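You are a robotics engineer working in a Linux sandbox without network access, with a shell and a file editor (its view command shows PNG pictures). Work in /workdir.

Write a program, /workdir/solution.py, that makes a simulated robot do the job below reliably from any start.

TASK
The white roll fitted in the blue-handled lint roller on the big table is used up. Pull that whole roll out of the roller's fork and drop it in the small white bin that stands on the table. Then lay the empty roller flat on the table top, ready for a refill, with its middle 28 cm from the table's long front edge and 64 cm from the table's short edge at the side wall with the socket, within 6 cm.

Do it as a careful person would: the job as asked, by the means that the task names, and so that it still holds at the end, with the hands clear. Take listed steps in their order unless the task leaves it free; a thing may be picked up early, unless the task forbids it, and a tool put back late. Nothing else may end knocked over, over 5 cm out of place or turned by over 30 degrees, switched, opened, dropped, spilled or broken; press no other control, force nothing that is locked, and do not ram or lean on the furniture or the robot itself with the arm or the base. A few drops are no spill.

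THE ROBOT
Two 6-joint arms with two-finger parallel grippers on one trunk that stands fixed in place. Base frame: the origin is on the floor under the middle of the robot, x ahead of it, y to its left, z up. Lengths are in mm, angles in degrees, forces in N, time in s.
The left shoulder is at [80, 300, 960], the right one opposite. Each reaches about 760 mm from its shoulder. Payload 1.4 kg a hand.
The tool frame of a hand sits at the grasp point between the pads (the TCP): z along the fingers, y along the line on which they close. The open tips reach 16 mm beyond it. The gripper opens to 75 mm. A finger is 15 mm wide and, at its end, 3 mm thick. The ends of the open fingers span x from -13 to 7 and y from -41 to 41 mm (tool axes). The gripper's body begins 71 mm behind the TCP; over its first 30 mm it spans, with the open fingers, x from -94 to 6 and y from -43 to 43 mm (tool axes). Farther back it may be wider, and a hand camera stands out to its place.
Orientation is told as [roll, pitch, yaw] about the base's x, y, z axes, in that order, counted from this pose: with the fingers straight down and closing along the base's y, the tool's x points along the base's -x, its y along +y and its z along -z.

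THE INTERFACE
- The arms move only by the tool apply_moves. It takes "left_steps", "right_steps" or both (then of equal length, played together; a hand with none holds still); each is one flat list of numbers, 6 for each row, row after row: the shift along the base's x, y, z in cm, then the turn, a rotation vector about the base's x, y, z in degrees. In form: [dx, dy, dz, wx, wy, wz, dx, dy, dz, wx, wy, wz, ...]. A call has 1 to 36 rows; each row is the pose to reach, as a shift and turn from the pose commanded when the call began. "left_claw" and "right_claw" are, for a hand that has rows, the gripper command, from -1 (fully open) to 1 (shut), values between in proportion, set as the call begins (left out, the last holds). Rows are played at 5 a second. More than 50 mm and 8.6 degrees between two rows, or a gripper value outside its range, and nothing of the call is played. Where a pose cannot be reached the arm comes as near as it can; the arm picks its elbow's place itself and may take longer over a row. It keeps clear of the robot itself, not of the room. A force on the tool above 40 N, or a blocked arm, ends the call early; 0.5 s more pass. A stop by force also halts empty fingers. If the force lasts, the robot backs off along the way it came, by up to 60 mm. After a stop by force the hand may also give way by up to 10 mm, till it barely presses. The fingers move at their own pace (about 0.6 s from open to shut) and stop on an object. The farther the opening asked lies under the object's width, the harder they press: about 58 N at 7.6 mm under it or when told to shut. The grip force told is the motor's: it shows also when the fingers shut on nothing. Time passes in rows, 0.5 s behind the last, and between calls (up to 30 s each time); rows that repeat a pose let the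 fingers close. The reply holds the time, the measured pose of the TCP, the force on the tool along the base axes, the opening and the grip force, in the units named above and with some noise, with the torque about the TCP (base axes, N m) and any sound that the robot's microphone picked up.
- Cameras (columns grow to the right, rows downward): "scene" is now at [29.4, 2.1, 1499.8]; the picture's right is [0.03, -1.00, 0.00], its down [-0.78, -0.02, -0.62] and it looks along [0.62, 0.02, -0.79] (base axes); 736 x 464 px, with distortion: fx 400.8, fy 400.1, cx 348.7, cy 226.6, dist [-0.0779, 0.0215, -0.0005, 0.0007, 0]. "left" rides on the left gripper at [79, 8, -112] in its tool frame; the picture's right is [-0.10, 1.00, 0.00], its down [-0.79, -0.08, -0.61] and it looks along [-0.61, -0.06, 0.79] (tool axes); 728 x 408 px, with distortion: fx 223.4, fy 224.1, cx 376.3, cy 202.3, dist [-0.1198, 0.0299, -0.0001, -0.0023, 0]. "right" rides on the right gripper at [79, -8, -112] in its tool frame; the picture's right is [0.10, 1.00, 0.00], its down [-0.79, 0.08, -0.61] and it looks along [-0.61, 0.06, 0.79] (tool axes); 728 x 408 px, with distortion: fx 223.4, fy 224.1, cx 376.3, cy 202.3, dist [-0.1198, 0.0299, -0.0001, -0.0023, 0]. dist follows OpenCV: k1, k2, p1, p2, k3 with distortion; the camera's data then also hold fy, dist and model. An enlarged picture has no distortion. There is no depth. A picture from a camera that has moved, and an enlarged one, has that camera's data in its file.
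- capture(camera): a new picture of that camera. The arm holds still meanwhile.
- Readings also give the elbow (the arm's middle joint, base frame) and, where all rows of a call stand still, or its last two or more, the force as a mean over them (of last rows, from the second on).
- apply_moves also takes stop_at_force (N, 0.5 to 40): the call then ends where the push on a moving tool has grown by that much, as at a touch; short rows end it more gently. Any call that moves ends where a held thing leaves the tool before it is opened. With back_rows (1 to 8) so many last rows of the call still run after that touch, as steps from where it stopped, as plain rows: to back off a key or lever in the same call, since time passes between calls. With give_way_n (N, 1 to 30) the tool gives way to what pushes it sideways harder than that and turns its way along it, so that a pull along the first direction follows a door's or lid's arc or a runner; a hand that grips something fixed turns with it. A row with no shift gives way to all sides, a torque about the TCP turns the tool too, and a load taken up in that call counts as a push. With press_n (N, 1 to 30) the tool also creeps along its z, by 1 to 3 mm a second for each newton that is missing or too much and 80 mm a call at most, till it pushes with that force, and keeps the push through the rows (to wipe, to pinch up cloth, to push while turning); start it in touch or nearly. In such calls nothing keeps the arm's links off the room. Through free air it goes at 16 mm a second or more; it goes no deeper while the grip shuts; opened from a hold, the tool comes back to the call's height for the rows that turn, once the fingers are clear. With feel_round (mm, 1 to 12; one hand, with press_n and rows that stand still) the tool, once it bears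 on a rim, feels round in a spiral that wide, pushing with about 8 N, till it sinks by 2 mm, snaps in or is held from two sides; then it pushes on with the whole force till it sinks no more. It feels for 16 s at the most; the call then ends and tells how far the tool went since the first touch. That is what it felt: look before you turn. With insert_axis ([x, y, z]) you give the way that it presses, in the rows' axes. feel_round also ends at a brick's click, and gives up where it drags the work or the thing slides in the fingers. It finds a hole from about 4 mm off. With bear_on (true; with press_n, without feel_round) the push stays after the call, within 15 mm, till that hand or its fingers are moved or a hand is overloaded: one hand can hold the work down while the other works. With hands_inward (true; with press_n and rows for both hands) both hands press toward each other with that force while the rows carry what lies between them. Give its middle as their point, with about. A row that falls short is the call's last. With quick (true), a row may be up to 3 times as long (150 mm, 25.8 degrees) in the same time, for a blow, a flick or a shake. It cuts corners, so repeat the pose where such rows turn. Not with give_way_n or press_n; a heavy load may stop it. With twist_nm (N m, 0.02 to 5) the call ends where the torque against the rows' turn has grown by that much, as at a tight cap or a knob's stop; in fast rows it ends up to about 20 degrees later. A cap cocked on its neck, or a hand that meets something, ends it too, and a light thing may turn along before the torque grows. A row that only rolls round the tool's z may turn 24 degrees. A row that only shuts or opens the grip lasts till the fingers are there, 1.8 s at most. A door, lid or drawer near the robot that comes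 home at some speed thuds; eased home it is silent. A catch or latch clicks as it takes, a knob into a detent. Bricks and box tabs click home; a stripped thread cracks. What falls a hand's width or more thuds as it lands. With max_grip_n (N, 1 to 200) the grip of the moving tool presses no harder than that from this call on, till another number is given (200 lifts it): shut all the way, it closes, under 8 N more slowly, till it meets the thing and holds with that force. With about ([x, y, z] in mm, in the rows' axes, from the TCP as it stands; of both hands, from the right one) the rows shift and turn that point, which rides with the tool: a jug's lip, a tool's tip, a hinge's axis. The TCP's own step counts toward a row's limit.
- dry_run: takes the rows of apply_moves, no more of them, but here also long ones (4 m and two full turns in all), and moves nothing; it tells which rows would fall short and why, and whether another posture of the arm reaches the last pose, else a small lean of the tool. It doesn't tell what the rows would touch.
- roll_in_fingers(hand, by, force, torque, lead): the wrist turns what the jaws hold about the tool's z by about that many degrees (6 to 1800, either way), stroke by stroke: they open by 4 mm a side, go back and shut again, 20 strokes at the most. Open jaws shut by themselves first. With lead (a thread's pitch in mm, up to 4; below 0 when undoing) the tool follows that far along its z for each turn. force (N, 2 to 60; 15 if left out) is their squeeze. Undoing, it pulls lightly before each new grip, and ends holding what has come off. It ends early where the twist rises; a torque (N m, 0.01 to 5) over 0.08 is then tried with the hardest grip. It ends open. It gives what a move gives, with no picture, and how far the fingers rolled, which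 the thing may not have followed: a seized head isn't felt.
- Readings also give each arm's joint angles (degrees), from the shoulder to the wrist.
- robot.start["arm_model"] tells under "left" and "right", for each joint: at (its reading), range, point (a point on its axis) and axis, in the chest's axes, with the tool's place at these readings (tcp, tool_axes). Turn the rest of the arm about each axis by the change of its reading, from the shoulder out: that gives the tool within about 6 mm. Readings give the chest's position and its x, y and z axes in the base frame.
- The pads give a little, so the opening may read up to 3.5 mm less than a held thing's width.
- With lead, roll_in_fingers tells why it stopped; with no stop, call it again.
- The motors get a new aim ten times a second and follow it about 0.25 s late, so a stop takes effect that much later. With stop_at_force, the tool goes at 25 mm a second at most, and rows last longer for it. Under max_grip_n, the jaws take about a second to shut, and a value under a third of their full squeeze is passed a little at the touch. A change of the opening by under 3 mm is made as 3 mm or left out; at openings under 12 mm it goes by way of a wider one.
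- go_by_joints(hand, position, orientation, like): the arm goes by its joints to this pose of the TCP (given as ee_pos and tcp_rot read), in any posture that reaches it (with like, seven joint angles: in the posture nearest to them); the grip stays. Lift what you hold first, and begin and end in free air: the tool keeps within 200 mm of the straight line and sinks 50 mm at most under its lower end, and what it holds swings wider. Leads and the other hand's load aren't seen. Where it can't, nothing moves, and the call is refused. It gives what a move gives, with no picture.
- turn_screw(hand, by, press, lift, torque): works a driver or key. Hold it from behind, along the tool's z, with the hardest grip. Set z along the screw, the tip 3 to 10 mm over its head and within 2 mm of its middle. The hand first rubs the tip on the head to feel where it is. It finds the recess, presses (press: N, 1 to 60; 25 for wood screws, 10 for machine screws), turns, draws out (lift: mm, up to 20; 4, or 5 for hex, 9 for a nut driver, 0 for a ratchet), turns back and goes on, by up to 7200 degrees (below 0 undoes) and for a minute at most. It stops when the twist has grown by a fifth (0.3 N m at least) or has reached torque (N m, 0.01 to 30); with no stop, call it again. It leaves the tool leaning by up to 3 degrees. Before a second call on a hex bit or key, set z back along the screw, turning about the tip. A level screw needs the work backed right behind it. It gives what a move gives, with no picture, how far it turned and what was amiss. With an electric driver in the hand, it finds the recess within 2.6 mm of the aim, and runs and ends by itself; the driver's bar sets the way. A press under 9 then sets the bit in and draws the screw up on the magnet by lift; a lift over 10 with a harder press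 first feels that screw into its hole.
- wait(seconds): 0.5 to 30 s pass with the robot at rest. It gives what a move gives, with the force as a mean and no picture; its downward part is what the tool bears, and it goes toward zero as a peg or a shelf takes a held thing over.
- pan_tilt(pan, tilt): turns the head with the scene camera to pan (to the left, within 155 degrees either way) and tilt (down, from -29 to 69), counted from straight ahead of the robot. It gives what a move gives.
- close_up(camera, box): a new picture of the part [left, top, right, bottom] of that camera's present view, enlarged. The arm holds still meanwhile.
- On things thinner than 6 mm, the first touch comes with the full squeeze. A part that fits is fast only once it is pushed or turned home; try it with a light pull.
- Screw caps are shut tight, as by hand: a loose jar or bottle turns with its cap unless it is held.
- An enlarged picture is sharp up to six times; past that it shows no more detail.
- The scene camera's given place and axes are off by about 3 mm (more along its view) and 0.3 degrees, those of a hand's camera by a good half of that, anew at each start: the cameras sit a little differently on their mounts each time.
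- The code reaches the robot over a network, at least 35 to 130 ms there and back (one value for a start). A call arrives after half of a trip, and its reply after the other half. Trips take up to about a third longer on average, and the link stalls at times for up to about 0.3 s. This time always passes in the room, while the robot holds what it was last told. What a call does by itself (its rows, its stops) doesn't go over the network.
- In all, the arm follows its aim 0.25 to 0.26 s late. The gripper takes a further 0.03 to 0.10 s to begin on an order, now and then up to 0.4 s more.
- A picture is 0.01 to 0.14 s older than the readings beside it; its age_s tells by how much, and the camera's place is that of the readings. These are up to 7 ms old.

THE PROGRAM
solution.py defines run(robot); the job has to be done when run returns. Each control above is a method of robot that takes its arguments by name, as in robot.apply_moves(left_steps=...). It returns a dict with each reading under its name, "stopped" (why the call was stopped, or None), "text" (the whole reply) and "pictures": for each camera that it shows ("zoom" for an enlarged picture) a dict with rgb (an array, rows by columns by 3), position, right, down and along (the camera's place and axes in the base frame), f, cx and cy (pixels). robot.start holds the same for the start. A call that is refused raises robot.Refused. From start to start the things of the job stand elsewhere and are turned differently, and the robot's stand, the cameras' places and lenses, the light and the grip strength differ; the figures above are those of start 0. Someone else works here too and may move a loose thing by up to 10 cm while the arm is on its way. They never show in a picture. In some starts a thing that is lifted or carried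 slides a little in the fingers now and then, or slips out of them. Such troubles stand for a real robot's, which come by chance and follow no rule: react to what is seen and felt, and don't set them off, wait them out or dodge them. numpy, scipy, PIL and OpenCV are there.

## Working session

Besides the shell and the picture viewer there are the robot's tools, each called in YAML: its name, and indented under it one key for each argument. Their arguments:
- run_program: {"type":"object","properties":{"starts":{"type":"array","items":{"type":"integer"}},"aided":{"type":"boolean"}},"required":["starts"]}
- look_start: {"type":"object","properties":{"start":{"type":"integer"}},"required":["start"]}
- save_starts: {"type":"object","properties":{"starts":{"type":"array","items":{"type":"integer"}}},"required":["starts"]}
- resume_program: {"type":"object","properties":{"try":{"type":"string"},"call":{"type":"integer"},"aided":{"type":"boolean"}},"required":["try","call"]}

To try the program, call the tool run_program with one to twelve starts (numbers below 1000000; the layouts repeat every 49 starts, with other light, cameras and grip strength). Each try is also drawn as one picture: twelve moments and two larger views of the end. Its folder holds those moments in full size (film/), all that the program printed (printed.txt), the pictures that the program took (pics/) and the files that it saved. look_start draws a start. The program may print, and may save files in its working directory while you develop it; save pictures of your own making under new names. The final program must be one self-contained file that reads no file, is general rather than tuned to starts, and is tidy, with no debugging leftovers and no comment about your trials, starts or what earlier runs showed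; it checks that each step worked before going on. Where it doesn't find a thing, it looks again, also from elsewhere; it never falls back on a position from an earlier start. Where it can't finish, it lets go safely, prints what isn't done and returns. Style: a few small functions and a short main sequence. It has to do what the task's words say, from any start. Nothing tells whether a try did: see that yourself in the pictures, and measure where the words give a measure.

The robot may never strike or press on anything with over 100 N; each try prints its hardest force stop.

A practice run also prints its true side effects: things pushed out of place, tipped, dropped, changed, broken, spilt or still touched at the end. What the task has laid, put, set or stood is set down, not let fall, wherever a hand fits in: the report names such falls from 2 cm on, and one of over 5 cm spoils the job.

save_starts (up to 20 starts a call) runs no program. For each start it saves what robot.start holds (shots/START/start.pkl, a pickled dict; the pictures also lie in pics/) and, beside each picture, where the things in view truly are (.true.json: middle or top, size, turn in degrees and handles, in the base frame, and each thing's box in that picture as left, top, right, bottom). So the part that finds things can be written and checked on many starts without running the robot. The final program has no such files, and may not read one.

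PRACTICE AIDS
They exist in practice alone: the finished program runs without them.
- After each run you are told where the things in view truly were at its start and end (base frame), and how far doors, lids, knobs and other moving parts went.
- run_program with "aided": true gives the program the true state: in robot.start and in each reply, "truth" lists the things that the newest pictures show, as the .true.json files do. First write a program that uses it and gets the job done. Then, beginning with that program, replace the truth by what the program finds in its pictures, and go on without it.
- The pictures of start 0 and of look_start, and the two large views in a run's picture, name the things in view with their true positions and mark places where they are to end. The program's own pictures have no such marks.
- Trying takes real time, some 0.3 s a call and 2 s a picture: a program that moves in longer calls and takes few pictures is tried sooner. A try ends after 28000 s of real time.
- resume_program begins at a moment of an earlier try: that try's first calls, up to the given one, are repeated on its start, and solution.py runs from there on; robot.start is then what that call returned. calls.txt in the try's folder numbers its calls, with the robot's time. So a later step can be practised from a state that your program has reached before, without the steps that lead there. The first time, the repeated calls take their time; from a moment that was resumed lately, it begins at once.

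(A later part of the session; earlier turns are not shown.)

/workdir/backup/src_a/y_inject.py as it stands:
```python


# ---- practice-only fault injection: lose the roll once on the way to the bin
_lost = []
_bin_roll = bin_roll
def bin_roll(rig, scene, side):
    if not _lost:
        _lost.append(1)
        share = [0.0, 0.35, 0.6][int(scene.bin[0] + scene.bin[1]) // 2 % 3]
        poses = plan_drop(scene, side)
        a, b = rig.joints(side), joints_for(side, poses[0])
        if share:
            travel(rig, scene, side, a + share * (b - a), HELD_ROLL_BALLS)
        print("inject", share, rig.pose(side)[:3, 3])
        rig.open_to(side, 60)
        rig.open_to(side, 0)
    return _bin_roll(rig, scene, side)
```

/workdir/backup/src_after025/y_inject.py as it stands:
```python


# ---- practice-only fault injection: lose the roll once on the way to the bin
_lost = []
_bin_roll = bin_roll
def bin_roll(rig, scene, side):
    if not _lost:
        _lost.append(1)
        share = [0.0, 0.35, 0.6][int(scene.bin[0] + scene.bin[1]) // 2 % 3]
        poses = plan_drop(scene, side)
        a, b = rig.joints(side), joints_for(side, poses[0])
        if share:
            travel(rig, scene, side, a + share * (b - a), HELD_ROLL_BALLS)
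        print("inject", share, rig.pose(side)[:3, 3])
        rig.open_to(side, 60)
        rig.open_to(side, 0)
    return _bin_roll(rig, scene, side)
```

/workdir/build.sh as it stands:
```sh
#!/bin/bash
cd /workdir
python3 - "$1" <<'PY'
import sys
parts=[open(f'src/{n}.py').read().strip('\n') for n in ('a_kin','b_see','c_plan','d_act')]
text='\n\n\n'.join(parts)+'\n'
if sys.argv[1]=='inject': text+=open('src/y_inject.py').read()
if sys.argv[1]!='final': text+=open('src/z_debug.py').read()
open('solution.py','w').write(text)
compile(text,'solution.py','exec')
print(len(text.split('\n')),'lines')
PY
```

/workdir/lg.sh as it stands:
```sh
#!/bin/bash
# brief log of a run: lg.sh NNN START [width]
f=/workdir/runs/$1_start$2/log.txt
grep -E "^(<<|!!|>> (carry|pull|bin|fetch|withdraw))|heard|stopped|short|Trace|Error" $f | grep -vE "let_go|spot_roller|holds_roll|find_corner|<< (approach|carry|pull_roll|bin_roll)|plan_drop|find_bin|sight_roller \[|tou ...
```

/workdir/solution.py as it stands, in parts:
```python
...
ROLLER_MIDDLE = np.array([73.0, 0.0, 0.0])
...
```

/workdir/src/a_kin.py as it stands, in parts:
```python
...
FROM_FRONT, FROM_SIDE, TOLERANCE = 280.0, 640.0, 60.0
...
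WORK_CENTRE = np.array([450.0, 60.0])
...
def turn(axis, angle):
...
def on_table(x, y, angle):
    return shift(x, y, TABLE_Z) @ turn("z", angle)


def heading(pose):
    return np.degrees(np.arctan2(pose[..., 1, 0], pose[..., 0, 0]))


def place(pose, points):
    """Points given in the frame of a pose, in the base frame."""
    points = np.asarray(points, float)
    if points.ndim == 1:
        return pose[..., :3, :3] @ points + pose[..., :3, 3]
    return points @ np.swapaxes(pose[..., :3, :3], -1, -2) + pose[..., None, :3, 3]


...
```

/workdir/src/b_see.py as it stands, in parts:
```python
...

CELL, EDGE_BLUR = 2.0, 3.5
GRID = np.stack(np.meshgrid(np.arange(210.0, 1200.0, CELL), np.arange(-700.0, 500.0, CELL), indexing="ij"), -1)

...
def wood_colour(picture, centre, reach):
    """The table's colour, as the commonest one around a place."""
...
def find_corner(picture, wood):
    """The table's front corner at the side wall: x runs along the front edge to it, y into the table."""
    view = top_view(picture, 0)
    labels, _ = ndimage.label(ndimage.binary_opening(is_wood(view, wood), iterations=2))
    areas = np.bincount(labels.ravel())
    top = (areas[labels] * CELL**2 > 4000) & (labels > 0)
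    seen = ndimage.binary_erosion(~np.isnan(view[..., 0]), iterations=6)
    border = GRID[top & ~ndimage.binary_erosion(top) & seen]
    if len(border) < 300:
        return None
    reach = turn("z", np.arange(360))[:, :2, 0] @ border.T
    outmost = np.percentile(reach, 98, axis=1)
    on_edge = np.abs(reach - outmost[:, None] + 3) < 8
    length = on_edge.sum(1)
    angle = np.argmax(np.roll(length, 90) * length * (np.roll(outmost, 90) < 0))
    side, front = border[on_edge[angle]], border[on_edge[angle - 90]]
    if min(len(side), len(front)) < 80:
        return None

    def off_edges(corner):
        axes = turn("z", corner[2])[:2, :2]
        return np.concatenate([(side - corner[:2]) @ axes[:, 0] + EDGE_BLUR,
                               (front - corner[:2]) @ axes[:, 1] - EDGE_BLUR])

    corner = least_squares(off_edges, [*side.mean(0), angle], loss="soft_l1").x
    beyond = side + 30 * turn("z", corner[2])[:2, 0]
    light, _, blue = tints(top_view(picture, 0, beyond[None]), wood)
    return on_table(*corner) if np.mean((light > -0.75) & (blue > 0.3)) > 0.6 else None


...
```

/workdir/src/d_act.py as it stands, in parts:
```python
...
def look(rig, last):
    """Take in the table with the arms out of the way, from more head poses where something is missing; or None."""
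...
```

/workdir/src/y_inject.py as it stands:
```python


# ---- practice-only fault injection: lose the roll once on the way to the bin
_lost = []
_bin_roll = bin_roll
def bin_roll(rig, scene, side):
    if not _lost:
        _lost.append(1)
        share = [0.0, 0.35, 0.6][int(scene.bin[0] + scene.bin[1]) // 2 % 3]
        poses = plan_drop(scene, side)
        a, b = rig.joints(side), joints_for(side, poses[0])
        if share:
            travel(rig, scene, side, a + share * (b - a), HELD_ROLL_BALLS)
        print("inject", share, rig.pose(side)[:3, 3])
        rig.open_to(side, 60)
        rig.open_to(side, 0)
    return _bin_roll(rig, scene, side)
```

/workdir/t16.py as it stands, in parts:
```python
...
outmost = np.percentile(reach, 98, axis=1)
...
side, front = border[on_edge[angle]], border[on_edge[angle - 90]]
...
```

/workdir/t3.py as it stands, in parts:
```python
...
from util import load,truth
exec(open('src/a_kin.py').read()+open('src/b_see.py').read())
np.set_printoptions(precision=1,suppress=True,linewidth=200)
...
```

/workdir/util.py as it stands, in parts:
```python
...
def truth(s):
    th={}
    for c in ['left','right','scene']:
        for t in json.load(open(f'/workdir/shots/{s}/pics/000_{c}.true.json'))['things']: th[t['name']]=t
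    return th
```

run_program:
  starts: [323,372,336,327,275,249,250,253]

```text
start 323: the program ran to its end; ended at 204 s after 156 calls; force stops 0; side effects: none; picture: runs/032_start323/film.png
truly, at the start (base frame, mm): blue lint roller middle [412.0, 273.0, 774.0], turned -129.0 degrees; table bin middle [442.0, 36.0, 820.0], turned 67.0 degrees; clothes care table top [547.0, 371.0, 760.0], turned -45.0 degrees; blue roller drum middle [468.0, 226.0, 779.0], turned to 0.0 degrees (shut 0.0, open 360.0); blue roller's outer sheet middle [679.0, 240.0, 780.0], its own corners [[664.0, 289.0, 807.0], [717.0, 207.0, 807.0], [687.0, 187.0, 802.0], [634.0, 269.0, 802.0]], 48% lying open; wrapped refill drum middle [788.0, 329.0, 779.0], turned to 0.0 degrees (shut 0.0, open 360.0); refill wrapper middle [788.0, 329.0, 780.0], its own corners [[745.0, 351.0, 799.0], [830.0, 302.0, 799.0], [829.0, 301.0, 799.0], [744.0, 350.0, 799.0]], 37% lying open; polo shirt middle [394.0, 719.0, 762.0], its own corners (two of the hem, then the upper outer ends) [[6.0, 684.0, 762.0], [358.0, 331.0, 762.0], [774.0, 558.0, 761.0], [233.0, 1100.0, 761.0]], the middle of its top edge [615.0, 940.0, 762.0], 100% lying open; top care table drawer middle [750.0, -207.0, 618.0], slid to 0.0 (shut 0.0, open 359.0)
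truly, at the end (base frame, mm): blue lint roller middle [510.0, 107.0, 768.0], turned -122.0 degrees; blue roller's fitted roll middle [450.0, 47.0, 817.0], turned -104.0 degrees; table bin middle [443.0, 36.0, 820.0], turned 67.0 degrees; clothes care table top [547.0, 371.0, 760.0], turned -45.0 degrees; polo shirt middle [394.0, 719.0, 762.0], its own corners (two of the hem, then the upper outer ends) [[6.0, 684.0, 762.0], [358.0, 331.0, 762.0], [774.0, 558.0, 761.0], [233.0, 1100.0, 761.0]], the middle of its top edge [615.0, 940.0, 762.0], 100% lying open
truly, parts that move: blue roller drum turns from 0 (shut) to 360 (open) degrees: 0 at the start, -3.7 to 51.9 on the way, 51.9 at the end; wrapped refill drum turns from 0 (shut) to 360 (open) degrees: 0 at the start, 0 to 0 on the way, 0 at the end; top care table drawer slides from 0 (shut) to 359 (open) mm: 0 at the start, 0 to 0 on the way, 0 at the end; fabric spray pump slides from 0 (shut) to 5 (open) mm: -0 at the start, -0 to -0 on the way, -0 at the end

start 372: the program ran to its end; ended at 197 s after 158 calls; force stops 0; side effects: none; picture: runs/032_start372/film.png
truly, at the start (base frame, mm): blue lint roller middle [412.0, 273.0, 774.0], turned -129.0 degrees; table bin middle [442.0, 36.0, 820.0], turned 67.0 degrees; clothes care table top [547.0, 371.0, 760.0], turned -45.0 degrees; blue roller drum middle [468.0, 226.0, 779.0], turned to 0.0 degrees (shut 0.0, open 360.0); blue roller's outer sheet middle [679.0, 240.0, 780.0], its own corners [[664.0, 289.0, 807.0], [717.0, 207.0, 807.0], [687.0, 187.0, 802.0], [634.0, 269.0, 802.0]], 48% lying open; wrapped refill drum middle [788.0, 329.0, 779.0], turned to 0.0 degrees (shut 0.0, open 360.0); refill wrapper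 middle [788.0, 329.0, 780.0], its own corners [[745.0, 351.0, 799.0], [830.0, 302.0, 799.0], [829.0, 301.0, 799.0], [744.0, 350.0, 799.0]], 37% lying open; polo shirt middle [394.0, 719.0, 762.0], its own corners (two of the hem, then the upper outer ends) [[6.0, 684.0, 762.0], [358.0, 331.0, 762.0], [774.0, 558.0, 761.0], [233.0, 1100.0, 761.0]], the middle of its top edge [615.0, 940.0, 762.0], 100% lying open; top care table drawer middle [750.0, -207.0, 618.0], slid to 0.0 (shut 0.0, open 359.0)
truly, at the end (base frame, mm): blue lint roller middle [525.0, 108.0, 768.0], turned -132.0 degrees; blue roller's fitted roll middle [442.0, 46.0, 816.0], turned -84.0 degrees; table bin middle [443.0, 36.0, 820.0], turned 67.0 degrees; clothes care table top [547.0, 371.0, 760.0], turned -45.0 degrees; polo shirt middle [394.0, 719.0, 762.0], its own corners (two of the hem, then the upper outer ends) [[6.0, 684.0, 762.0], [358.0, 331.0, 762.0], [774.0, 558.0, 761.0], [233.0, 1100.0, 761.0]], the middle of its top edge [615.0, 940.0, 762.0], 100% lying open
truly, parts that move: blue roller drum turns from 0 (shut) to 360 (open) degrees: 0 at the start, -3.6 to 21.5 on the way, 21.5 at the end; wrapped refill drum turns from 0 (shut) to 360 (open) degrees: 0 at the start, 0 to 0 on the way, 0 at the end; top care table drawer slides from 0 (shut) to 359 (open) mm: 0 at the start, 0 to 0 on the way, 0 at the end; fabric spray pump slides from 0 (shut) to 5 (open) mm: -0 at the start, -0 to -0 on the way, -0 at the end

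start 336: the program ran to its end; ended at 195 s after 159 calls; force stops 0; side effects: none; picture: runs/032_start336/film.png
truly, at the start (base frame, mm): blue lint roller middle [313.0, 165.0, 774.0], turned -115.0 degrees; blue roller's fitted roll middle [380.0, 135.0, 779.0], turned -115.0 degrees; table bin middle [419.0, -32.0, 820.0], turned -42.0 degrees; clothes care table top [512.0, 335.0, 760.0], turned -45.0 degrees; blue roller drum middle [380.0, 135.0, 779.0], turned to 0.0 degrees (shut 0.0, open 360.0); blue roller's outer sheet middle [643.0, 205.0, 780.0], its own corners [[628.0, 254.0, 807.0], [682.0, 171.0, 807.0], [652.0, 152.0, 802.0], [598.0, 234.0, 802.0]], 48% lying open; wrapped refill drum middle [753.0, 293.0, 779.0], turned to 0.0 degrees (shut 0.0, open 360.0); wrapped refill roll middle [753.0, 293.0, 779.0], turned -30.0 degrees; refill wrapper middle [753.0, 293.0, 780.0], its own corners [[710.0, 316.0, 799.0], [794.0, 267.0, 799.0], [793.0, 265.0, 799.0], [709.0, 314.0, 799.0]], 37% lying open; polo shirt middle [358.0, 684.0, 762.0], its own corners (two of the hem, then the upper outer ends) [[-29.0, 649.0, 762.0], [322.0, 295.0, 762.0], [738.0, 522.0, 761.0], [197.0, 1064.0, 761.0]], the middle of its top edge [580.0, 905.0, 762.0], 100% lying open; top care table drawer middle [715.0, -243.0, 618.0], slid to 0.0 (shut 0.0, open 359.0); fabric spray pump middle [813.0, 389.0, 912.0], slid to -0.0 (shut 0.0, open 5.0); fabric spray bottle middle [813.0, 389.0, 830.0], turned -45.0 degrees
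truly, at the end (base frame, mm): blue lint roller middle [482.0, 73.0, 768.0], turned -71.0 degrees; blue roller's fitted roll middle [433.0, -23.0, 818.0], turned -140.0 degrees; table bin middle [421.0, -31.0, 820.0], turned -42.0 degrees; clothes care table top [512.0, 335.0, 760.0], turned -45.0 degrees; polo shirt middle [358.0, 684.0, 762.0], its own corners (two of the hem, then the upper outer ends) [[-29.0, 649.0, 762.0], [322.0, 295.0, 762.0], [738.0, 522.0, 761.0], [197.0, 1064.0, 761.0]], the middle of its top edge [580.0, 905.0, 762.0], 100% lying open
truly, parts that move: blue roller drum turns from 0 (shut) to 360 (open) degrees: 0 at the start, -8.9 to 15.3 on the way, 8 at the end; wrapped refill drum turns from 0 (shut) to 360 (open) degrees: 0 at the start, 0 to 0 on the way, 0 at the end; top care table drawer slides from 0 (shut) to 359 (open) mm: 0 at the start, 0 to 0 on the way, 0 at the end; fabric spray pump slides from 0 (shut) to 5 (open) mm: -0 at the start, -0 to -0 on the way, -0 at the end

start 327: the program ran to its end; ended at 195 s after 156 calls; force stops 0; side effects: none; picture: runs/032_start327/film.png
truly, at the start (base frame, mm): blue lint roller middle [303.0, 51.0, 774.0], turned -53.0 degrees; blue roller's fitted roll middle [362.0, 95.0, 779.0], turned -53.0 degrees; table bin middle [499.0, -34.0, 820.0], turned 147.0 degrees; clothes care table top [547.0, 300.0, 760.0], turned -45.0 degrees; blue roller drum middle [362.0, 95.0, 779.0], turned to 0.0 degrees (shut 0.0, open 360.0); blue roller's outer sheet middle [679.0, 170.0, 780.0], its own corners [[664.0, 218.0, 807.0], [717.0, 136.0, 807.0], [687.0, 116.0, 802.0], [634.0, 199.0, 802.0]], 48% lying open; polo shirt middle [394.0, 649.0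, 762.0], its own corners (two of the hem, then the upper outer ends) [[6.0, 613.0, 762.0], [358.0, 260.0, 762.0], [774.0, 487.0, 761.0], [233.0, 1029.0, 761.0]], the middle of its top edge [615.0, 870.0, 762.0], 100% lying open; wrapped refill drum middle [788.0, 258.0, 779.0], turned to 0.0 degrees (shut 0.0, open 360.0); refill wrapper middle [788.0, 258.0, 780.0], its own corners [[745.0, 281.0, 799.0], [830.0, 232.0, 799.0], [829.0, 230.0, 799.0], [744.0, 279.0, 799.0]], 37% lying open; top care table drawer middle [750.0, -278.0, 618.0], slid to 0.0 (shut 0.0, open 359.0)
truly, at the end (base frame, mm): blue lint roller middle [529.0, 38.0, 768.0], turned -91.0 degrees; blue roller's fitted roll middle [509.0, -19.0, 819.0], turned -154.0 degrees; table bin middle [500.0, -34.0, 820.0], turned 147.0 degrees; clothes care table top [547.0, 300.0, 760.0], turned -45.0 degrees; polo shirt middle [394.0, 649.0, 762.0], its own corners (two of the hem, then the upper outer ends) [[6.0, 613.0, 762.0], [358.0, 260.0, 762.0], [774.0, 487.0, 761.0], [233.0, 1029.0, 761.0]], the middle of its top edge [615.0, 870.0, 762.0], 100% lying open
truly, parts that move: blue roller drum turns from 0 (shut) to 360 (open) degrees: 0 at the start, -9.6 to 0.2 on the way, -9.6 at the end; wrapped refill drum turns from 0 (shut) to 360 (open) degrees: 0 at the start, 0 to 0 on the way, 0 at the end; top care table drawer slides from 0 (shut) to 359 (open) mm: 0 at the start, 0 to 0 on the way, 0 at the end; fabric spray pump slides from 0 (shut) to 5 (open) mm: -0 at the start, -0 to -0 on the way, -0 at the end

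start 275: the program ran to its end; ended at 240 s after 209 calls; force stops 0; side effects: none; picture: runs/032_start275/film.png
truly, at the start (base frame, mm): blue lint roller middle [420.0, -99.0, 774.0], turned -61.0 degrees; table bin middle [629.0, -275.0, 820.0], turned 124.0 degrees; clothes care table top [583.0, 264.0, 760.0], turned -45.0 degrees; blue roller drum middle [484.0, -63.0, 779.0], turned to 0.0 degrees (shut 0.0, open 360.0); polo shirt middle [429.0, 613.0, 762.0], its own corners (two of the hem, then the upper outer ends) [[42.0, 578.0, 762.0], [393.0, 225.0, 762.0], [809.0, 452.0, 761.0], [268.0, 993.0, 761.0]], the middle of its top edge [650.0, 834.0, 762.0], 100% lying open; blue roller's outer sheet middle [714.0, 134.0, 780.0], its own corners [[699.0, 183.0, 807.0], [752.0, 101.0, 807.0], [722.0, 81.0, 802.0], [669.0, 163.0, 802.0]], 48% lying open; wrapped refill drum middle [824.0, 223.0, 779.0], turned to 0.0 degrees (shut 0.0, open 360.0); refill wrapper middle [824.0, 223.0, 780.0], its own corners [[780.0, 245.0, 799.0], [865.0, 196.0, 799.0], [864.0, 195.0, 799.0], [779.0, 244.0, 799.0]], 37% lying open
truly, at the end (base frame, mm): blue lint roller middle [549.0, -4.0, 768.0], turned 140.0 degrees; blue roller's fitted roll middle [649.0, -280.0, 820.0], turned -172.0 degrees; table bin middle [630.0, -275.0, 820.0], turned 124.0 degrees; clothes care table top [583.0, 264.0, 760.0], turned -45.0 degrees; polo shirt middle [429.0, 613.0, 762.0], its own corners (two of the hem, then the upper outer ends) [[42.0, 578.0, 762.0], [393.0, 225.0, 762.0], [809.0, 452.0, 761.0], [268.0, 993.0, 761.0]], the middle of its top edge [650.0, 834.0, 762.0], 100% lying open; blue roller drum middle [649.0, -280.0, 820.0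], turned to -6.9 degrees (shut 0.0, open 360.0)
truly, parts that move: blue roller drum turns from 0 (shut) to 360 (open) degrees: 0 at the start, -27.2 to 3.5 on the way, -6.9 at the end; wrapped refill drum turns from 0 (shut) to 360 (open) degrees: 0 at the start, 0 to 0 on the way, 0 at the end; top care table drawer slides from 0 (shut) to 359 (open) mm: 0 at the start, 0 to 0 on the way, 0 at the end

start 249: the program ran to its end; ended at 194 s after 159 calls; force stops 0; side effects: none; picture: runs/032_start249/film.png
truly, at the start (base frame, mm): blue lint roller middle [551.0, 70.0, 774.0], turned -76.0 degrees; table bin middle [543.0, -219.0, 820.0], turned 60.0 degrees; clothes care table top [689.0, 229.0, 760.0], turned -45.0 degrees; blue roller drum middle [623.0, 87.0, 779.0], turned to 0.0 degrees (shut 0.0, open 360.0); polo shirt middle [535.0, 578.0, 762.0], its own corners (two of the hem, then the upper outer ends) [[148.0, 543.0, 762.0], [499.0, 189.0, 762.0], [915.0, 416.0, 761.0], [374.0, 958.0, 761.0]], the middle of its top edge [757.0, 799.0, 762.0], 100% lying open
truly, at the end (base frame, mm): blue lint roller middle [648.0, -23.0, 768.0], turned 133.0 degrees; blue roller's fitted roll middle [563.0, -216.0, 820.0], turned -174.0 degrees; table bin middle [544.0, -219.0, 820.0], turned 60.0 degrees; clothes care table top [689.0, 229.0, 760.0], turned -45.0 degrees; polo shirt middle [535.0, 578.0, 762.0], its own corners (two of the hem, then the upper outer ends) [[148.0, 543.0, 762.0], [499.0, 189.0, 762.0], [915.0, 416.0, 761.0], [374.0, 958.0, 761.0]], the middle of its top edge [757.0, 799.0, 762.0], 100% lying open; blue roller drum middle [563.0, -216.0, 820.0], turned to 11.1 degrees (shut 0.0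, open 360.0)
truly, parts that move: blue roller drum turns from 0 (shut) to 360 (open) degrees: 0 at the start, -26.4 to 15.7 on the way, 11.1 at the end; wrapped refill drum turns from 0 (shut) to 360 (open) degrees: 0 at the start, 0 to 0 on the way, 0 at the end

start 250: the program ran to its end; ended at 214 s after 166 calls; force stops 0; side effects: none; picture: runs/032_start250/film.png
truly, at the start (base frame, mm): blue lint roller middle [368.0, 69.0, 774.0], turned 123.0 degrees; blue roller's fitted roll middle [306.0, 29.0, 779.0], turned 123.0 degrees; table bin middle [588.0, -178.0, 820.0], turned -137.0 degrees; clothes care table top [583.0, 264.0, 760.0], turned -45.0 degrees; blue roller drum middle [306.0, 29.0, 779.0], turned to 0.0 degrees (shut 0.0, open 360.0); polo shirt middle [429.0, 613.0, 762.0], its own corners (two of the hem, then the upper outer ends) [[42.0, 578.0, 762.0], [393.0, 225.0, 762.0], [809.0, 452.0, 761.0], [268.0, 993.0, 761.0]], the middle of its top edge [650.0, 834.0, 762.0], 100% lying open; blue roller's outer sheet middle [714.0, 134.0, 780.0], its own corners [[699.0, 183.0, 807.0], [752.0, 101.0, 807.0], [722.0, 81.0, 802.0], [669.0, 163.0, 802.0]], 48% lying open
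truly, at the end (base frame, mm): blue lint roller middle [546.0, -9.0, 768.0], turned -149.0 degrees; blue roller's fitted roll middle [603.0, -174.0, 818.0], turned -176.0 degrees; table bin middle [589.0, -178.0, 820.0], turned -137.0 degrees; clothes care table top [583.0, 264.0, 760.0], turned -45.0 degrees; polo shirt middle [429.0, 613.0, 762.0], its own corners (two of the hem, then the upper outer ends) [[42.0, 578.0, 762.0], [393.0, 225.0, 762.0], [809.0, 452.0, 761.0], [268.0, 993.0, 761.0]], the middle of its top edge [650.0, 834.0, 762.0], 100% lying open
truly, parts that move: blue roller drum turns from 0 (shut) to 360 (open) degrees: 0 at the start, -33.7 to 0.7 on the way, -33.7 at the end; wrapped refill drum turns from 0 (shut) to 360 (open) degrees: 0 at the start, 0 to 0 on the way, 0 at the end; top care table drawer slides from 0 (shut) to 359 (open) mm: 0 at the start, 0 to 0 on the way, 0 at the end; fabric spray pump slides from 0 (shut) to 5 (open) mm: -0 at the start, -0 to -0 on the way, -0 at the end

start 253: the program ran to its end; ended at 200 s after 164 calls; force stops 0; side effects: none; picture: runs/032_start253/film.png
truly, at the start (base frame, mm): blue lint roller middle [381.0, 89.0, 774.0], turned 130.0 degrees; blue roller's fitted roll middle [325.0, 42.0, 779.0], turned 130.0 degrees; table bin middle [643.0, -254.0, 820.0], turned 168.0 degrees; clothes care table top [583.0, 264.0, 760.0], turned -45.0 degrees; blue roller drum middle [325.0, 42.0, 779.0], turned to 0.0 degrees (shut 0.0, open 360.0); polo shirt middle [429.0, 613.0, 762.0], its own corners (two of the hem, then the upper outer ends) [[42.0, 578.0, 762.0], [393.0, 225.0, 762.0], [809.0, 452.0, 761.0], [268.0, 993.0, 761.0]], the middle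 of its top edge [650.0, 834.0, 762.0], 100% lying open; blue roller's outer sheet middle [714.0, 134.0, 780.0], its own corners [[699.0, 183.0, 807.0], [752.0, 101.0, 807.0], [722.0, 81.0, 802.0], [669.0, 163.0, 802.0]], 48% lying open; wrapped refill drum middle [824.0, 223.0, 779.0], turned to 0.0 degrees (shut 0.0, open 360.0); refill wrapper middle [824.0, 223.0, 780.0], its own corners [[780.0, 245.0, 799.0], [865.0, 196.0, 799.0], [864.0, 195.0, 799.0], [779.0, 244.0, 799.0]], 37% lying open
truly, at the end (base frame, mm): blue lint roller middle [545.0, 3.0, 768.0], turned 140.0 degrees; blue roller's fitted roll middle [661.0, -252.0, 820.0], turned -173.0 degrees; table bin middle [644.0, -254.0, 820.0], turned 168.0 degrees; clothes care table top [583.0, 264.0, 760.0], turned -45.0 degrees; polo shirt middle [429.0, 613.0, 762.0], its own corners (two of the hem, then the upper outer ends) [[42.0, 578.0, 762.0], [393.0, 225.0, 762.0], [809.0, 452.0, 761.0], [268.0, 993.0, 761.0]], the middle of its top edge [650.0, 834.0, 762.0], 100% lying open
truly, parts that move: blue roller drum turns from 0 (shut) to 360 (open) degrees: 0 at the start, -1.6 to 0.5 on the way, -1.6 at the end; wrapped refill drum turns from 0 (shut) to 360 (open) degrees: 0 at the start, 0 to 0 on the way, 0 at the end; top care table drawer slides from 0 (shut) to 359 (open) mm: 0 at the start, 0 to 0 on the way, 0 at the end
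```

```bash
cd /workdir && for s in 323 372 336 327 275 249 250 253; do echo == $s; ./lg.sh 032 $s 400 | grep -E "laid|look|Carry|!!" | sed -E 's/Scene\(rol \[[^]]*\] loaded//; s/ binned.*//; s/grasp \[[^]]*\]//' | tail -n +2 | cut -c1-100; done
```

```text
== 323
<< plan_to_work_place Carry(left  to mid [280. 270.] hd 100 n 9)
<< laid (array([276. , 266.5]), 100)
<< look  True mid [275.3 269.9] bin [440.  40.] goal [512.1 102.4]
<< look  False mid [272.2 267.6] bin [440.  40.] goal [512.1 102.4]
<< plan_to_goal Carry(left  to mid [504.1 110.4] hd 150 n 19)
<< laid (array([503.8, 112. ]), 148)
<< look  False mid [506.3 110. ] bin [440.  40.] goal [512.1 102.4]
== 372
<< plan_to_work_place Carry(left  to mid [280. 270.] hd 100 n 9)
<< laid (array([280. , 268.8]), 100)
<< look  True mid [278.6 270.6] bin [442.  36.] goal [516.3  95.6]
<< look  False mid [280.1 269.4] bin [440.  36.] goal [516.3  95.6]
<< plan_to_goal Carry(left  to mid [516.3 103.6] hd 140 n 20)
<< laid (array([519.8, 107.3]), 138)
<< look  False mid [523.1 105.7] bin [440.  36.] goal [516.3  95.6]
== 336
<< plan_to_work_place Carry(left  to mid [280. 225.] hd 100 n 10)
<< laid (array([283.3, 222.3]), 99)
<< look  True mid [284.4 221.9] bin [420. -30.] goal [478.6  71.2]
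<< look  False mid [281.5 220.5] bin [420. -28.] goal [478.6  71.2]
<< plan_to_goal Carry(left  to mid [478.6  79.2] hd -160 n 17)
<< laid (array([486.3,  74.7]), -161)
<< look  False mid [482.3  75.1] bin [420. -28.] goal [478.6  71.2]
== 327
<< plan_to_work_place Carry(left  to mid [355. 180.] hd 70 n 25)
<< laid (array([354.6, 171.8]), 69)
<< look  True mid [351.6 162.7] bin [498. -32.] goal [515.2  30.3]
<< look  False mid [348.9 162.3] bin [498. -32.] goal [515.2  30.3]
<< plan_to_goal Carry(left  to mid [523.2  46.3] hd 180 n 19)
<< laid (array([524.2,  38.9]), 179)
<< look  False mid [528.1  38.3] bin [498. -32.] goal [515.2  30.3]
== 275
<< plan_to_work_place Carry(right  to mid [355. 105.] hd 120 n 15)
<< laid (array([359.2, 103.7]), 121)
<< look  True mid [360.9  97.6] bin [ 632. -280.] goal [559.3 -13.8]
<< plan_to_work_place Carry(left  to mid [385. 105.] hd 90 n 9)
<< laid (array([387.6, 101.1]), 90)
<< look  True mid [386.9 101.6] bin [ 632. -280.] goal [559.3 -13.8]
<< look  False mid [382.2 100.7] bin [ 634. -280.] goal [559.3 -13.8]
<< plan_to_goal Carry(right  to mid [559.3 -13.8] hd 50 n 15)
<< laid (array([559. , -14.4]), 50)
<< look  False mid [553.  -9.] bin [ 634. -280.] goal [559.3 -13.8]
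== 249
<< plan_to_work_place Carry(left  to mid [340. 165.] hd 110 n 16)
<< laid (array([342.7, 161.4]), 110)
<< look  True mid [341.9 153.7] bin [ 544. -216.] goal [656.4 -36.7]
<< look  False mid [340.3 152.9] bin [ 544. -216.] goal [656.4 -36.7]
<< plan_to_goal Carry(right  to mid [656.4 -36.7] hd 40 n 25)
<< laid (array([660.1, -26.1]), 43)
<< look  False mid [646.5 -20.4] bin [ 544. -216.] goal [656.4 -36.7]
== 250
<< plan_to_work_place Carry(left  to mid [370. 105.] hd 60 n 9)
<< laid (array([369.7, 104.5]), 60)
<< look  True mid [373.1 105.6] bin [ 584. -172.] goal [548.    1.1]
<< look  False mid [368.8 105.5] bin [ 586. -170.] goal [548.    1.1]
<< plan_to_goal Carry(left  to mid [548.    1.1] hd 120 n 14)
<< laid (array([548.7,   0.4]), 120)
<< look  False mid [541.5  -2. ] bin [ 586. -170.] goal [548.    1.1]
== 253
<< plan_to_work_place Carry(left  to mid [370. 105.] hd 60 n 9)
<< laid (array([370.6, 103.3]), 60)
<< look  True mid [371.3 100. ] bin [ 646. -252.] goal [555.7  -7.2]
<< look  False mid [369.9  99.3] bin [ 648. -254.] goal [555.7  -7.2]
<< plan_to_goal Carry(right  to mid [555.7  -7.2] hd 50 n 15)
<< laid (array([557.8,  -7. ]), 49)
<< look  False mid [546.8   2.2] bin [ 648. -254.] goal [555.7  -7.2]
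```

```bash
cd /workdir && cat > t27.py <<'E'
import re,glob,numpy as np
from util import truth
E=[];B=[]
for f in sorted(glob.glob('runs/02[3-9]*/log.txt')+glob.glob('runs/03*/log.txt')):
    s=int(f.split('start')[1].split('/')[0])%49
    m=re.search(r'<< look.*bin \[([^]]*)\] goal \[([^]]*)\]',open(f).read())
    if not m: continue
    b,g=(np.array(x.split(),float) for x in m.groups()); th=truth(s)
    E.append(g-(np.array(th['clothes care table']['top'][:2])+[-24,-271.5])); B.append(b-np.array(th['table bin']['centre'][:2]))
E=np.array(E);B=np.array(B);print(len(E),E.mean(0),E.std(0),np.linalg.norm(E,axis=1).max(),np.median(B,0),B.std(0))
print(truth(0)['clothes care table'])
E
python3 t27.py
```

```text
61 [-5.62786885 -0.01967213] [5.10721544 4.9947126 ] 19.76689151080669 [1. 1.] [3.54523121 3.32459663]
{'name': 'clothes care table', 'top': [547.0, 371.0, 760.0], 'size': [1610.0, 958.0], 'yaw': -45.0}
```

```bash
cd /workdir && python3 - <<'E'
def sub(p,*pairs):
    s=open(p).read()
    for a,b in pairs:
        assert a in s,(p,a)
        s=s.replace(a,b)
    open(p,'w').write(s)
sub('src/b_see.py',("CELL, EDGE_BLUR = 2.0, 3.5\n","CELL = 2.0\nWALL_SHADE = 7.0  # the strip of the table along the wall that is too dark to count as wood\n"),
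('''        return np.concatenate([(side - corner[:2]) @ axes[:, 0] + EDGE_BLUR,
                               (front - corner[:2]) @ axes[:, 1] - EDGE_BLUR])
''','''        return np.concatenate([(side - corner[:2]) @ axes[:, 0] + WALL_SHADE, (front - corner[:2]) @ axes[:, 1]])
'''))
E
cat > t28.py <<'E'
import sys,glob,json
from util import truth
exec(''.join(open(f'src/{n}.py').read()+'\n' for n in ('a_kin','b_see')))
def load(p):
    j=json.load(open(p[:-4]+'.json')); d={k:(np.array(v) if isinstance(v,list) else v) for k,v in j.items()}
    d['rgb']=cv2.imread(p)[...,::-1].copy(); return d
E=[]
for d in sorted(glob.glob('runs/02[3-8]_*')+glob.glob('runs/03[1-9]_*')):
    s=int(d.split('start')[1])%49
    pic=load(sorted(glob.glob(d+'/pics/*scene.png'))[1]); c=find_corner(pic,wood_colour(pic,WORK_CENTRE,170))
    if c is None: print(d,'none'); continue
    E.append(place(c,(-FROM_SIDE,FROM_FRONT,0))[:2]-(np.array(truth(s)['clothes care table']['top'][:2])+[-24,-271.5]))
E=np.array(E);print(len(E),E.mean(0),E.std(0),np.linalg.norm(E,axis=1).max())
E
python3 t28.py; ./build.sh dev
```

```text
runs/024_start101 none
runs/025_start170 none
runs/026_start224 none
runs/027_start237 none
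runs/027_start240 none
runs/027_start244 none
runs/032_start250 none
runs/032_start372 none
62 [-0.1620241 -0.4108827] [4.96229191 4.87691511] 21.49442611320719
1085 lines
```

```bash
cd /workdir && cat > t29.py <<'E'
import sys,glob,json
from util import truth
src=''.join(open(f'src/{n}.py').read()+'\n' for n in ('a_kin','b_see'))
src=src.replace("    return on_table(*corner) if np.mean(","    global INFO; INFO=(len(side),len(front),round(corner[2]),round(float(np.nanmedian(light)),2),round(float(np.nanmedian(blue)),2),round(float(np.mean((light > -0.75) & (blue > 0.3))),2),round(float(np.isnan(light).mean()),2)); CORNER[:]=corner\n    return on_table(*corner) if np.mean(")
exec(src); CORNER=np.zeros(3)
def load(p):
    j=json.load(open(p[:-4]+'.json')); d={k:(np.array(v) if isinstance(v,list) else v) for k,v in j.items()}
    d['rgb']=cv2.imread(p)[...,::-1].copy(); return d
np.set_printoptions(precision=0,suppress=True)
for d in "024_start101 025_start170 026_start224 027_start237 027_start240 027_start244 032_start250 032_start372".split():
    s=int(d.split('start')[1])%49
    for p in sorted(glob.glob('runs/'+d+'/pics/*scene.png'))[1:3]:
        INFO=None; pic=load(p); c=find_corner(pic,wood_colour(pic,WORK_CENTRE,170))
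        print(d,p[-13:-10],c is not None,INFO,place(on_table(*CORNER),(-FROM_SIDE,FROM_FRONT,0))[:2]-(np.array(truth(s)['clothes care table']['top'][:2])+[-24,-271.5]))
E
python3 t29.py
```

```text
024_start101 005 False (323, 272, 136, 0.26, 0.24, 0.06, 0.0) [  515. -1284.]
024_start101 011 True (186, 274, 316, -0.22, 0.43, 1.0, 0.0) [1. 2.]
025_start170 005 False (103, 320, 496, -0.25, 0.02, 0.0, 0.0) [  504. -1277.]
025_start170 008 True (108, 326, 316, -0.22, 0.42, 1.0, 0.0) [-13.   9.]
026_start224 005 False (108, 306, 496, -0.23, 0.01, 0.0, 0.0) [  514. -1290.]
026_start224 011 True (107, 306, 316, -0.21, 0.41, 1.0, 0.0) [ 2. -3.]
027_start237 005 False (210, 268, 136, -0.14, 0.02, 0.0, 0.0) [  514. -1289.]
027_start237 011 True (275, 271, 316, -0.25, 0.42, 1.0, 0.0) [ 3. -3.]
027_start240 005 False (142, 324, 495, -0.17, 0.02, 0.01, 0.0) [  501. -1284.]
027_start240 013 False (132, 320, 495, -0.18, 0.02, 0.05, 0.0) [  501. -1284.]
027_start244 005 False (108, 305, 496, -0.25, 0.01, 0.0, 0.0) [  511. -1278.]
027_start244 011 False (111, 306, 496, -0.24, 0.02, 0.0, 0.0) [  511. -1278.]
032_start250 005 False (117, 303, 495, -0.23, 0.02, 0.0, 0.0) [  500. -1280.]
032_start250 014 True (110, 305, 315, -0.23, 0.4, 1.0, 0.0) [-6.  8.]
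032_start372 005 False (293, 292, 135, 0.31, 0.22, 0.0, 0.0) [  504. -1293.]
032_start372 011 True (304, 298, 315, -0.23, 0.41, 1.0, 0.0) [-2. -4.]
```

```bash
cd /workdir && python3 - <<'E'
def sub(p,*pairs):
    s=open(p).read()
    for a,b in pairs:
        assert a in s,(p,a)
        s=s.replace(a,b)
    open(p,'w').write(s)
sub('src/b_see.py',('''    corner = least_squares(off_edges, [*side.mean(0), angle], loss="soft_l1").x
''','''    rough = place(turn("z", angle), (outmost[angle], -outmost[angle - 90], 0))
    corner = least_squares(off_edges, [*rough[:2], angle], loss="soft_l1").x
'''))
E
cat > t28.py <<'E'
import sys,glob,json
from util import truth
exec(''.join(open(f'src/{n}.py').read()+'\n' for n in ('a_kin','b_see')))
def load(p):
    j=json.load(open(p[:-4]+'.json')); d={k:(np.array(v) if isinstance(v,list) else v) for k,v in j.items()}
    d['rgb']=cv2.imread(p)[...,::-1].copy(); return d
np.set_printoptions(precision=1,suppress=True)
for name,L in (('runs',[(int(d.split('start')[1]),sorted(glob.glob(d+'/pics/*scene.png'))[1]) for d in sorted(glob.glob('runs/02[3-8]_*')+glob.glob('runs/03[1-9]_*'))]),('shots',[(s,f'shots/{s}/pics/000_scene.png') for s in range(60)])):
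    E=[]
    for s,p in L:
        pic=load(p); c=find_corner(pic,wood_colour(pic,WORK_CENTRE,170))
        if c is None: print(p,'none'); continue
        E.append(place(c,(-FROM_SIDE,FROM_FRONT,0))[:2]-(np.array(truth(s%49)['clothes care table']['top'][:2])+[-24,-271.5]))
        if np.linalg.norm(E[-1])>14: print(p,E[-1],'%.1f'%heading(c))
    E=np.array(E);print(name,len(E),E.mean(0),E.std(0),np.linalg.norm(E,axis=1).max())
E
python3 t28.py; ./build.sh dev
```

```text
runs/024_start105/pics/005_scene.png [ 14.  -16.3] -44.4
runs/025_start166/pics/005_scene.png [11.8 -9.6] -44.7
runs/025_start170/pics/005_scene.png [-11.8   8.2] -44.3
runs 70 [-0.5 -0.1] [5.1 5. ] 21.494426131480676
shots/0/pics/000_scene.png [18.8 -4.9] -44.7
shots/2/pics/000_scene.png none
shots/4/pics/000_scene.png none
shots/5/pics/000_scene.png none
shots/7/pics/000_scene.png [-11.4  13.9] -44.5
shots/8/pics/000_scene.png none
shots/15/pics/000_scene.png none
shots/20/pics/000_scene.png none
shots/21/pics/000_scene.png none
shots/22/pics/000_scene.png none
shots/23/pics/000_scene.png none
shots/31/pics/000_scene.png none
shots/33/pics/000_scene.png none
shots/35/pics/000_scene.png [ 11.5 -18.6] -44.9
shots/37/pics/000_scene.png none
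shots/38/pics/000_scene.png none
shots/39/pics/000_scene.png none
shots/40/pics/000_scene.png none
shots/43/pics/000_scene.png none
shots/44/pics/000_scene.png none
shots/46/pics/000_scene.png none
shots/48/pics/000_scene.png none
shots/50/pics/000_scene.png [  1.8 -15.1] -44.0
shots/53/pics/000_scene.png none
shots/55/pics/000_scene.png none
shots/57/pics/000_scene.png none
shots 38 [ 1. -1.] [6.9 6.2] 21.89481363376435
1086 lines
```

run_program:
  starts: [1009,274,984]

```text
start 1009: the program ran to its end; ended at 199 s after 154 calls; force stops 1, the hardest at 40 N; side effects: none; picture: runs/033_start1009/film.png
truly, at the start (base frame, mm): blue lint roller middle [412.0, 273.0, 774.0], turned -129.0 degrees; table bin middle [442.0, 36.0, 820.0], turned 67.0 degrees; clothes care table top [547.0, 371.0, 760.0], turned -45.0 degrees; blue roller drum middle [468.0, 226.0, 779.0], turned to 0.0 degrees (shut 0.0, open 360.0); blue roller's outer sheet middle [679.0, 240.0, 780.0], its own corners [[664.0, 289.0, 807.0], [717.0, 207.0, 807.0], [687.0, 187.0, 802.0], [634.0, 269.0, 802.0]], 48% lying open; wrapped refill drum middle [788.0, 329.0, 779.0], turned to 0.0 degrees (shut 0.0, open 360.0); refill wrapper middle [788.0, 329.0, 780.0], its own corners [[745.0, 351.0, 799.0], [830.0, 302.0, 799.0], [829.0, 301.0, 799.0], [744.0, 350.0, 799.0]], 37% lying open; polo shirt middle [394.0, 719.0, 762.0], its own corners (two of the hem, then the upper outer ends) [[6.0, 684.0, 762.0], [358.0, 331.0, 762.0], [774.0, 558.0, 761.0], [233.0, 1100.0, 761.0]], the middle of its top edge [615.0, 940.0, 762.0], 100% lying open; top care table drawer middle [750.0, -207.0, 618.0], slid to 0.0 (shut 0.0, open 359.0)
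truly, at the end (base frame, mm): blue lint roller middle [521.0, 111.0, 768.0], turned -131.0 degrees; blue roller's fitted roll middle [440.0, 47.0, 817.0], turned -82.0 degrees; table bin middle [443.0, 36.0, 820.0], turned 67.0 degrees; clothes care table top [547.0, 371.0, 760.0], turned -45.0 degrees; polo shirt middle [394.0, 719.0, 762.0], its own corners (two of the hem, then the upper outer ends) [[6.0, 684.0, 762.0], [358.0, 331.0, 762.0], [774.0, 558.0, 761.0], [233.0, 1100.0, 761.0]], the middle of its top edge [615.0, 940.0, 762.0], 100% lying open
truly, parts that move: blue roller drum turns from 0 (shut) to 360 (open) degrees: 0 at the start, -0.8 to 173.7 on the way, 173.7 at the end; wrapped refill drum turns from 0 (shut) to 360 (open) degrees: 0 at the start, 0 to 0 on the way, 0 at the end; top care table drawer slides from 0 (shut) to 359 (open) mm: 0 at the start, 0 to 0 on the way, 0 at the end; fabric spray pump slides from 0 (shut) to 5 (open) mm: -0 at the start, -0 to -0 on the way, -0 at the end

start 274: the program ran to its end; ended at 201 s after 158 calls; force stops 0; side effects: none; picture: runs/033_start274/film.png
truly, at the start (base frame, mm): blue lint roller middle [412.0, 273.0, 774.0], turned -129.0 degrees; table bin middle [442.0, 36.0, 820.0], turned 67.0 degrees; clothes care table top [547.0, 371.0, 760.0], turned -45.0 degrees; blue roller drum middle [468.0, 226.0, 779.0], turned to 0.0 degrees (shut 0.0, open 360.0); blue roller's outer sheet middle [679.0, 240.0, 780.0], its own corners [[664.0, 289.0, 807.0], [717.0, 207.0, 807.0], [687.0, 187.0, 802.0], [634.0, 269.0, 802.0]], 48% lying open; wrapped refill drum middle [788.0, 329.0, 779.0], turned to 0.0 degrees (shut 0.0, open 360.0); refill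 wrapper middle [788.0, 329.0, 780.0], its own corners [[745.0, 351.0, 799.0], [830.0, 302.0, 799.0], [829.0, 301.0, 799.0], [744.0, 350.0, 799.0]], 37% lying open; polo shirt middle [394.0, 719.0, 762.0], its own corners (two of the hem, then the upper outer ends) [[6.0, 684.0, 762.0], [358.0, 331.0, 762.0], [774.0, 558.0, 761.0], [233.0, 1100.0, 761.0]], the middle of its top edge [615.0, 940.0, 762.0], 100% lying open; top care table drawer middle [750.0, -207.0, 618.0], slid to 0.0 (shut 0.0, open 359.0)
truly, at the end (base frame, mm): blue lint roller middle [524.0, 113.0, 768.0], turned -131.0 degrees; blue roller's fitted roll middle [449.0, 45.0, 817.0], turned -99.0 degrees; table bin middle [443.0, 36.0, 820.0], turned 67.0 degrees; clothes care table top [547.0, 371.0, 760.0], turned -45.0 degrees; polo shirt middle [394.0, 719.0, 762.0], its own corners (two of the hem, then the upper outer ends) [[6.0, 684.0, 762.0], [358.0, 331.0, 762.0], [774.0, 558.0, 761.0], [233.0, 1100.0, 761.0]], the middle of its top edge [615.0, 940.0, 762.0], 100% lying open
truly, parts that move: blue roller drum turns from 0 (shut) to 360 (open) degrees: 0 at the start, -3.4 to 28 on the way, 28 at the end; wrapped refill drum turns from 0 (shut) to 360 (open) degrees: 0 at the start, 0 to 0 on the way, 0 at the end; top care table drawer slides from 0 (shut) to 359 (open) mm: 0 at the start, 0 to 0 on the way, 0 at the end; fabric spray pump slides from 0 (shut) to 5 (open) mm: -0 at the start, -0 to -0 on the way, -0 at the end

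start 984: the program ran to its end; ended at 283 s after 223 calls; force stops 0; side effects: none; picture: runs/033_start984/film.png
truly, at the start (base frame, mm): blue lint roller middle [551.0, 70.0, 774.0], turned -76.0 degrees; table bin middle [543.0, -219.0, 820.0], turned 60.0 degrees; clothes care table top [689.0, 229.0, 760.0], turned -45.0 degrees; blue roller drum middle [623.0, 87.0, 779.0], turned to 0.0 degrees (shut 0.0, open 360.0); polo shirt middle [535.0, 578.0, 762.0], its own corners (two of the hem, then the upper outer ends) [[148.0, 543.0, 762.0], [499.0, 189.0, 762.0], [915.0, 416.0, 761.0], [374.0, 958.0, 761.0]], the middle of its top edge [757.0, 799.0, 762.0], 100% lying open
truly, at the end (base frame, mm): blue lint roller middle [660.0, -27.0, 768.0], turned 142.0 degrees; blue roller's fitted roll middle [564.0, -217.0, 821.0], turned -170.0 degrees; table bin middle [544.0, -219.0, 820.0], turned 60.0 degrees; clothes care table top [689.0, 229.0, 760.0], turned -45.0 degrees; dusting cloth middle [110.0, 644.0, 763.0], its own corners [[-4.0, 636.0, 763.0], [115.0, 533.0, 764.0], [219.0, 651.0, 763.0], [100.0, 753.0, 764.0]], 100% lying open; polo shirt middle [535.0, 578.0, 762.0], its own corners (two of the hem, then the upper outer ends) [[148.0, 543.0, 762.0], [499.0, 189.0, 762.0], [915.0, 416.0, 761.0], [374.0, 958.0, 761.0]], the middle of its top edge [757.0, 799.0, 762.0], 100% lying open; blue roller drum middle [564.0, -217.0, 821.0], turned to -13.2 degrees (shut 0.0, open 360.0)
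truly, parts that move: blue roller drum turns from 0 (shut) to 360 (open) degrees: 0 at the start, -30.1 to 7.1 on the way, -13.2 at the end; wrapped refill drum turns from 0 (shut) to 360 (open) degrees: 0 at the start, 0 to 0 on the way, 0 at the end
Step broken off: the right hand does not hold its thing
```

```bash
cd /workdir && ./lg.sh 033 984 | sed -E 's/Scene\(rol \[[^]]*\] loaded//; s/ binned.*//' | tail -n +8; echo; grep -B7 -A3 -m1 "stopped in" runs/033_start1009/log.txt | cut -c1-260; for s in 1009 274; do grep -E "spot_roller|laid|<< look" runs/033_start$s/log.txt | tail -3 | cut -c1-120; done
```

```text
  #95 115.4 r gap 38.4  ['heard: pop']
>> bin_roll ['right']
<< look  False mid [337.4 152.3] bin [ 550. -218.] goal [673.  -46.3]
<< plan_to_goal Carry(right grasp [   9.1   57.1   17.4 -180.    30.   172. ] to mid [665.  -46.3] hd 40 n 26)
>> carry []
<< laid (array([666.3, -24.9]), 48)
<< look  False mid [652.6 -15.7] bin [ 550. -218.] goal [673.  -46.3]
<< plan_to_goal Carry(right grasp [   9.1   57.1   17.4 -180.    30.   172. ] to mid [665.  -46.3] hd 40 n 9)
>> carry []
!! carry Trouble('the right hand does not hold its thing')
<< look  False mid [653.5 -17. ] bin [ 550. -218.] goal [673.  -46.3]
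<< plan_to_goal Carry(right grasp [   9.1   57.1   17.4 -180.    30.   172. ] to mid [665.  -46.3] hd 40 n 9)
>> carry []
<< laid (array([671.2, -29.1]), 49)
<< look  False mid [665.4 -24.9] bin [ 550. -218.] goal [673.  -46.3]
<< plan_to_goal None

  #87 108.4 r 1 [ 1.1 -0.1  7.   0.4  0.1 -0. ] -> [275.6 213.3 796.9] [22.3 -1.7  7.2] F [-5.  -5.  -3.6] gap 38.0  
  #88 109.2 l 1 [-3.3  2.1 -2.1  0.8  0.7 -0.1] -> [272.5 267.5 776. ] [  0.6 -37.5 -83.4] F [ 0.9  0.2 17.2] gap 17.6  
  #89 110.0 r 1 [ 1.1 -0.2  7.   0.4  0.1 -0. ] -> [276.  213.8 797.8] [22.3 -1.7  7.2] F [ 0.2  3.2 -5.2] gap 38.0  
  #90 110.8 l 1 [-3.4  2.1 -2.   0.8  0.7 -0.1] -> [272.4 268.  775.8] [  0.5 -37.5 -83.2] F [ 0.  -1.5 19.3] gap 17.6  
  #91 111.6 r 1 [ 1.  -0.3  7.   0.4  0.1 -0. ] -> [276.6 213.5 798.3] [22.4 -1.7  7.2] F [ 5.3 12.2 -6.8] gap 38.0  
  #92 112.4 l 1 [-3.4  2.2 -1.9  0.8  0.7 -0.1] -> [272.3 268.  775.7] [  0.5 -37.5 -83.1] F [-0.8 -2.1 22. ] gap 17.6  
  #93 113.2 r 1 [ 1.  -0.4  7.   0.4  0.1 -0. ] -> [275.7 212.4 798.3] [22.2 -1.5  7.2] F [ -6.9  -4.8 -11.2] gap 38.0  
  #94 114.1 l 1 [-3.4  2.2 -1.9  0.8  0.7 -0.1] -> [273.6 266.7 776.7] [  0.8 -38.  -83.2] F [-0.2 -0.2  0.6] gap 17.6 stopped in row 1 (left hand): the force on the tool passed its limit at 40 N (the readings are from after the stop); the commanded pose is no
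  #95 115.7 r 5 [  1.8 -49.   79.8  -0.5  -0.3   0.2] -> [277.8 163.2 869.2] [21.1 -1.4  7.4] F [-1.  -2.9 -2.2] gap 38.0  
  #96 116.5 l 1 [-0.1  0.4 -0.2  0.2  0.  -0.1] -> [273.5 267.2 776.5] [  0.8 -37.8 -83.2] F [-0.6 -0.7  2.5] gap 17.6  
>> let_go ['left']
<< laid (array([526.8, 114.9]), 139)
<< spot_roller [581.9  63.1 760.    0.    0.  140. ] 1.5s
<< look Scene(rol [580.4  61.7 138.8] loaded False mid [525.5 109.8] bin [446.  36.] goal [525.7  98.1] binned True loos
<< laid (array([522.1, 115.3]), 139)
<< spot_roller [579.9  65.1 760.    0.    0.  140. ] 1.3s
<< look Scene(rol [579.5  63.2 138.9] loaded False mid [524.5 111.2] bin [442.  36.] goal [522.1  96.9] binned True loos
```

```bash
cd /workdir && grep -nE "pan_tilt" runs/033_start1009/calls.txt | head; ./build.sh dev && cat >> solution.py <<'E'
_spot = spot_roller
def spot_roller(picture, wood):
    p = _spot(picture, wood)
    return None if p is not None and place(p, ROLLER_MIDDLE)[0] > 450 else p
E
```

```text
3:3 8.8 s pan_tilt
41:41 55.7 s pan_tilt
113:113 150.3 s pan_tilt
151:151 197.4 s pan_tilt
1086 lines
```

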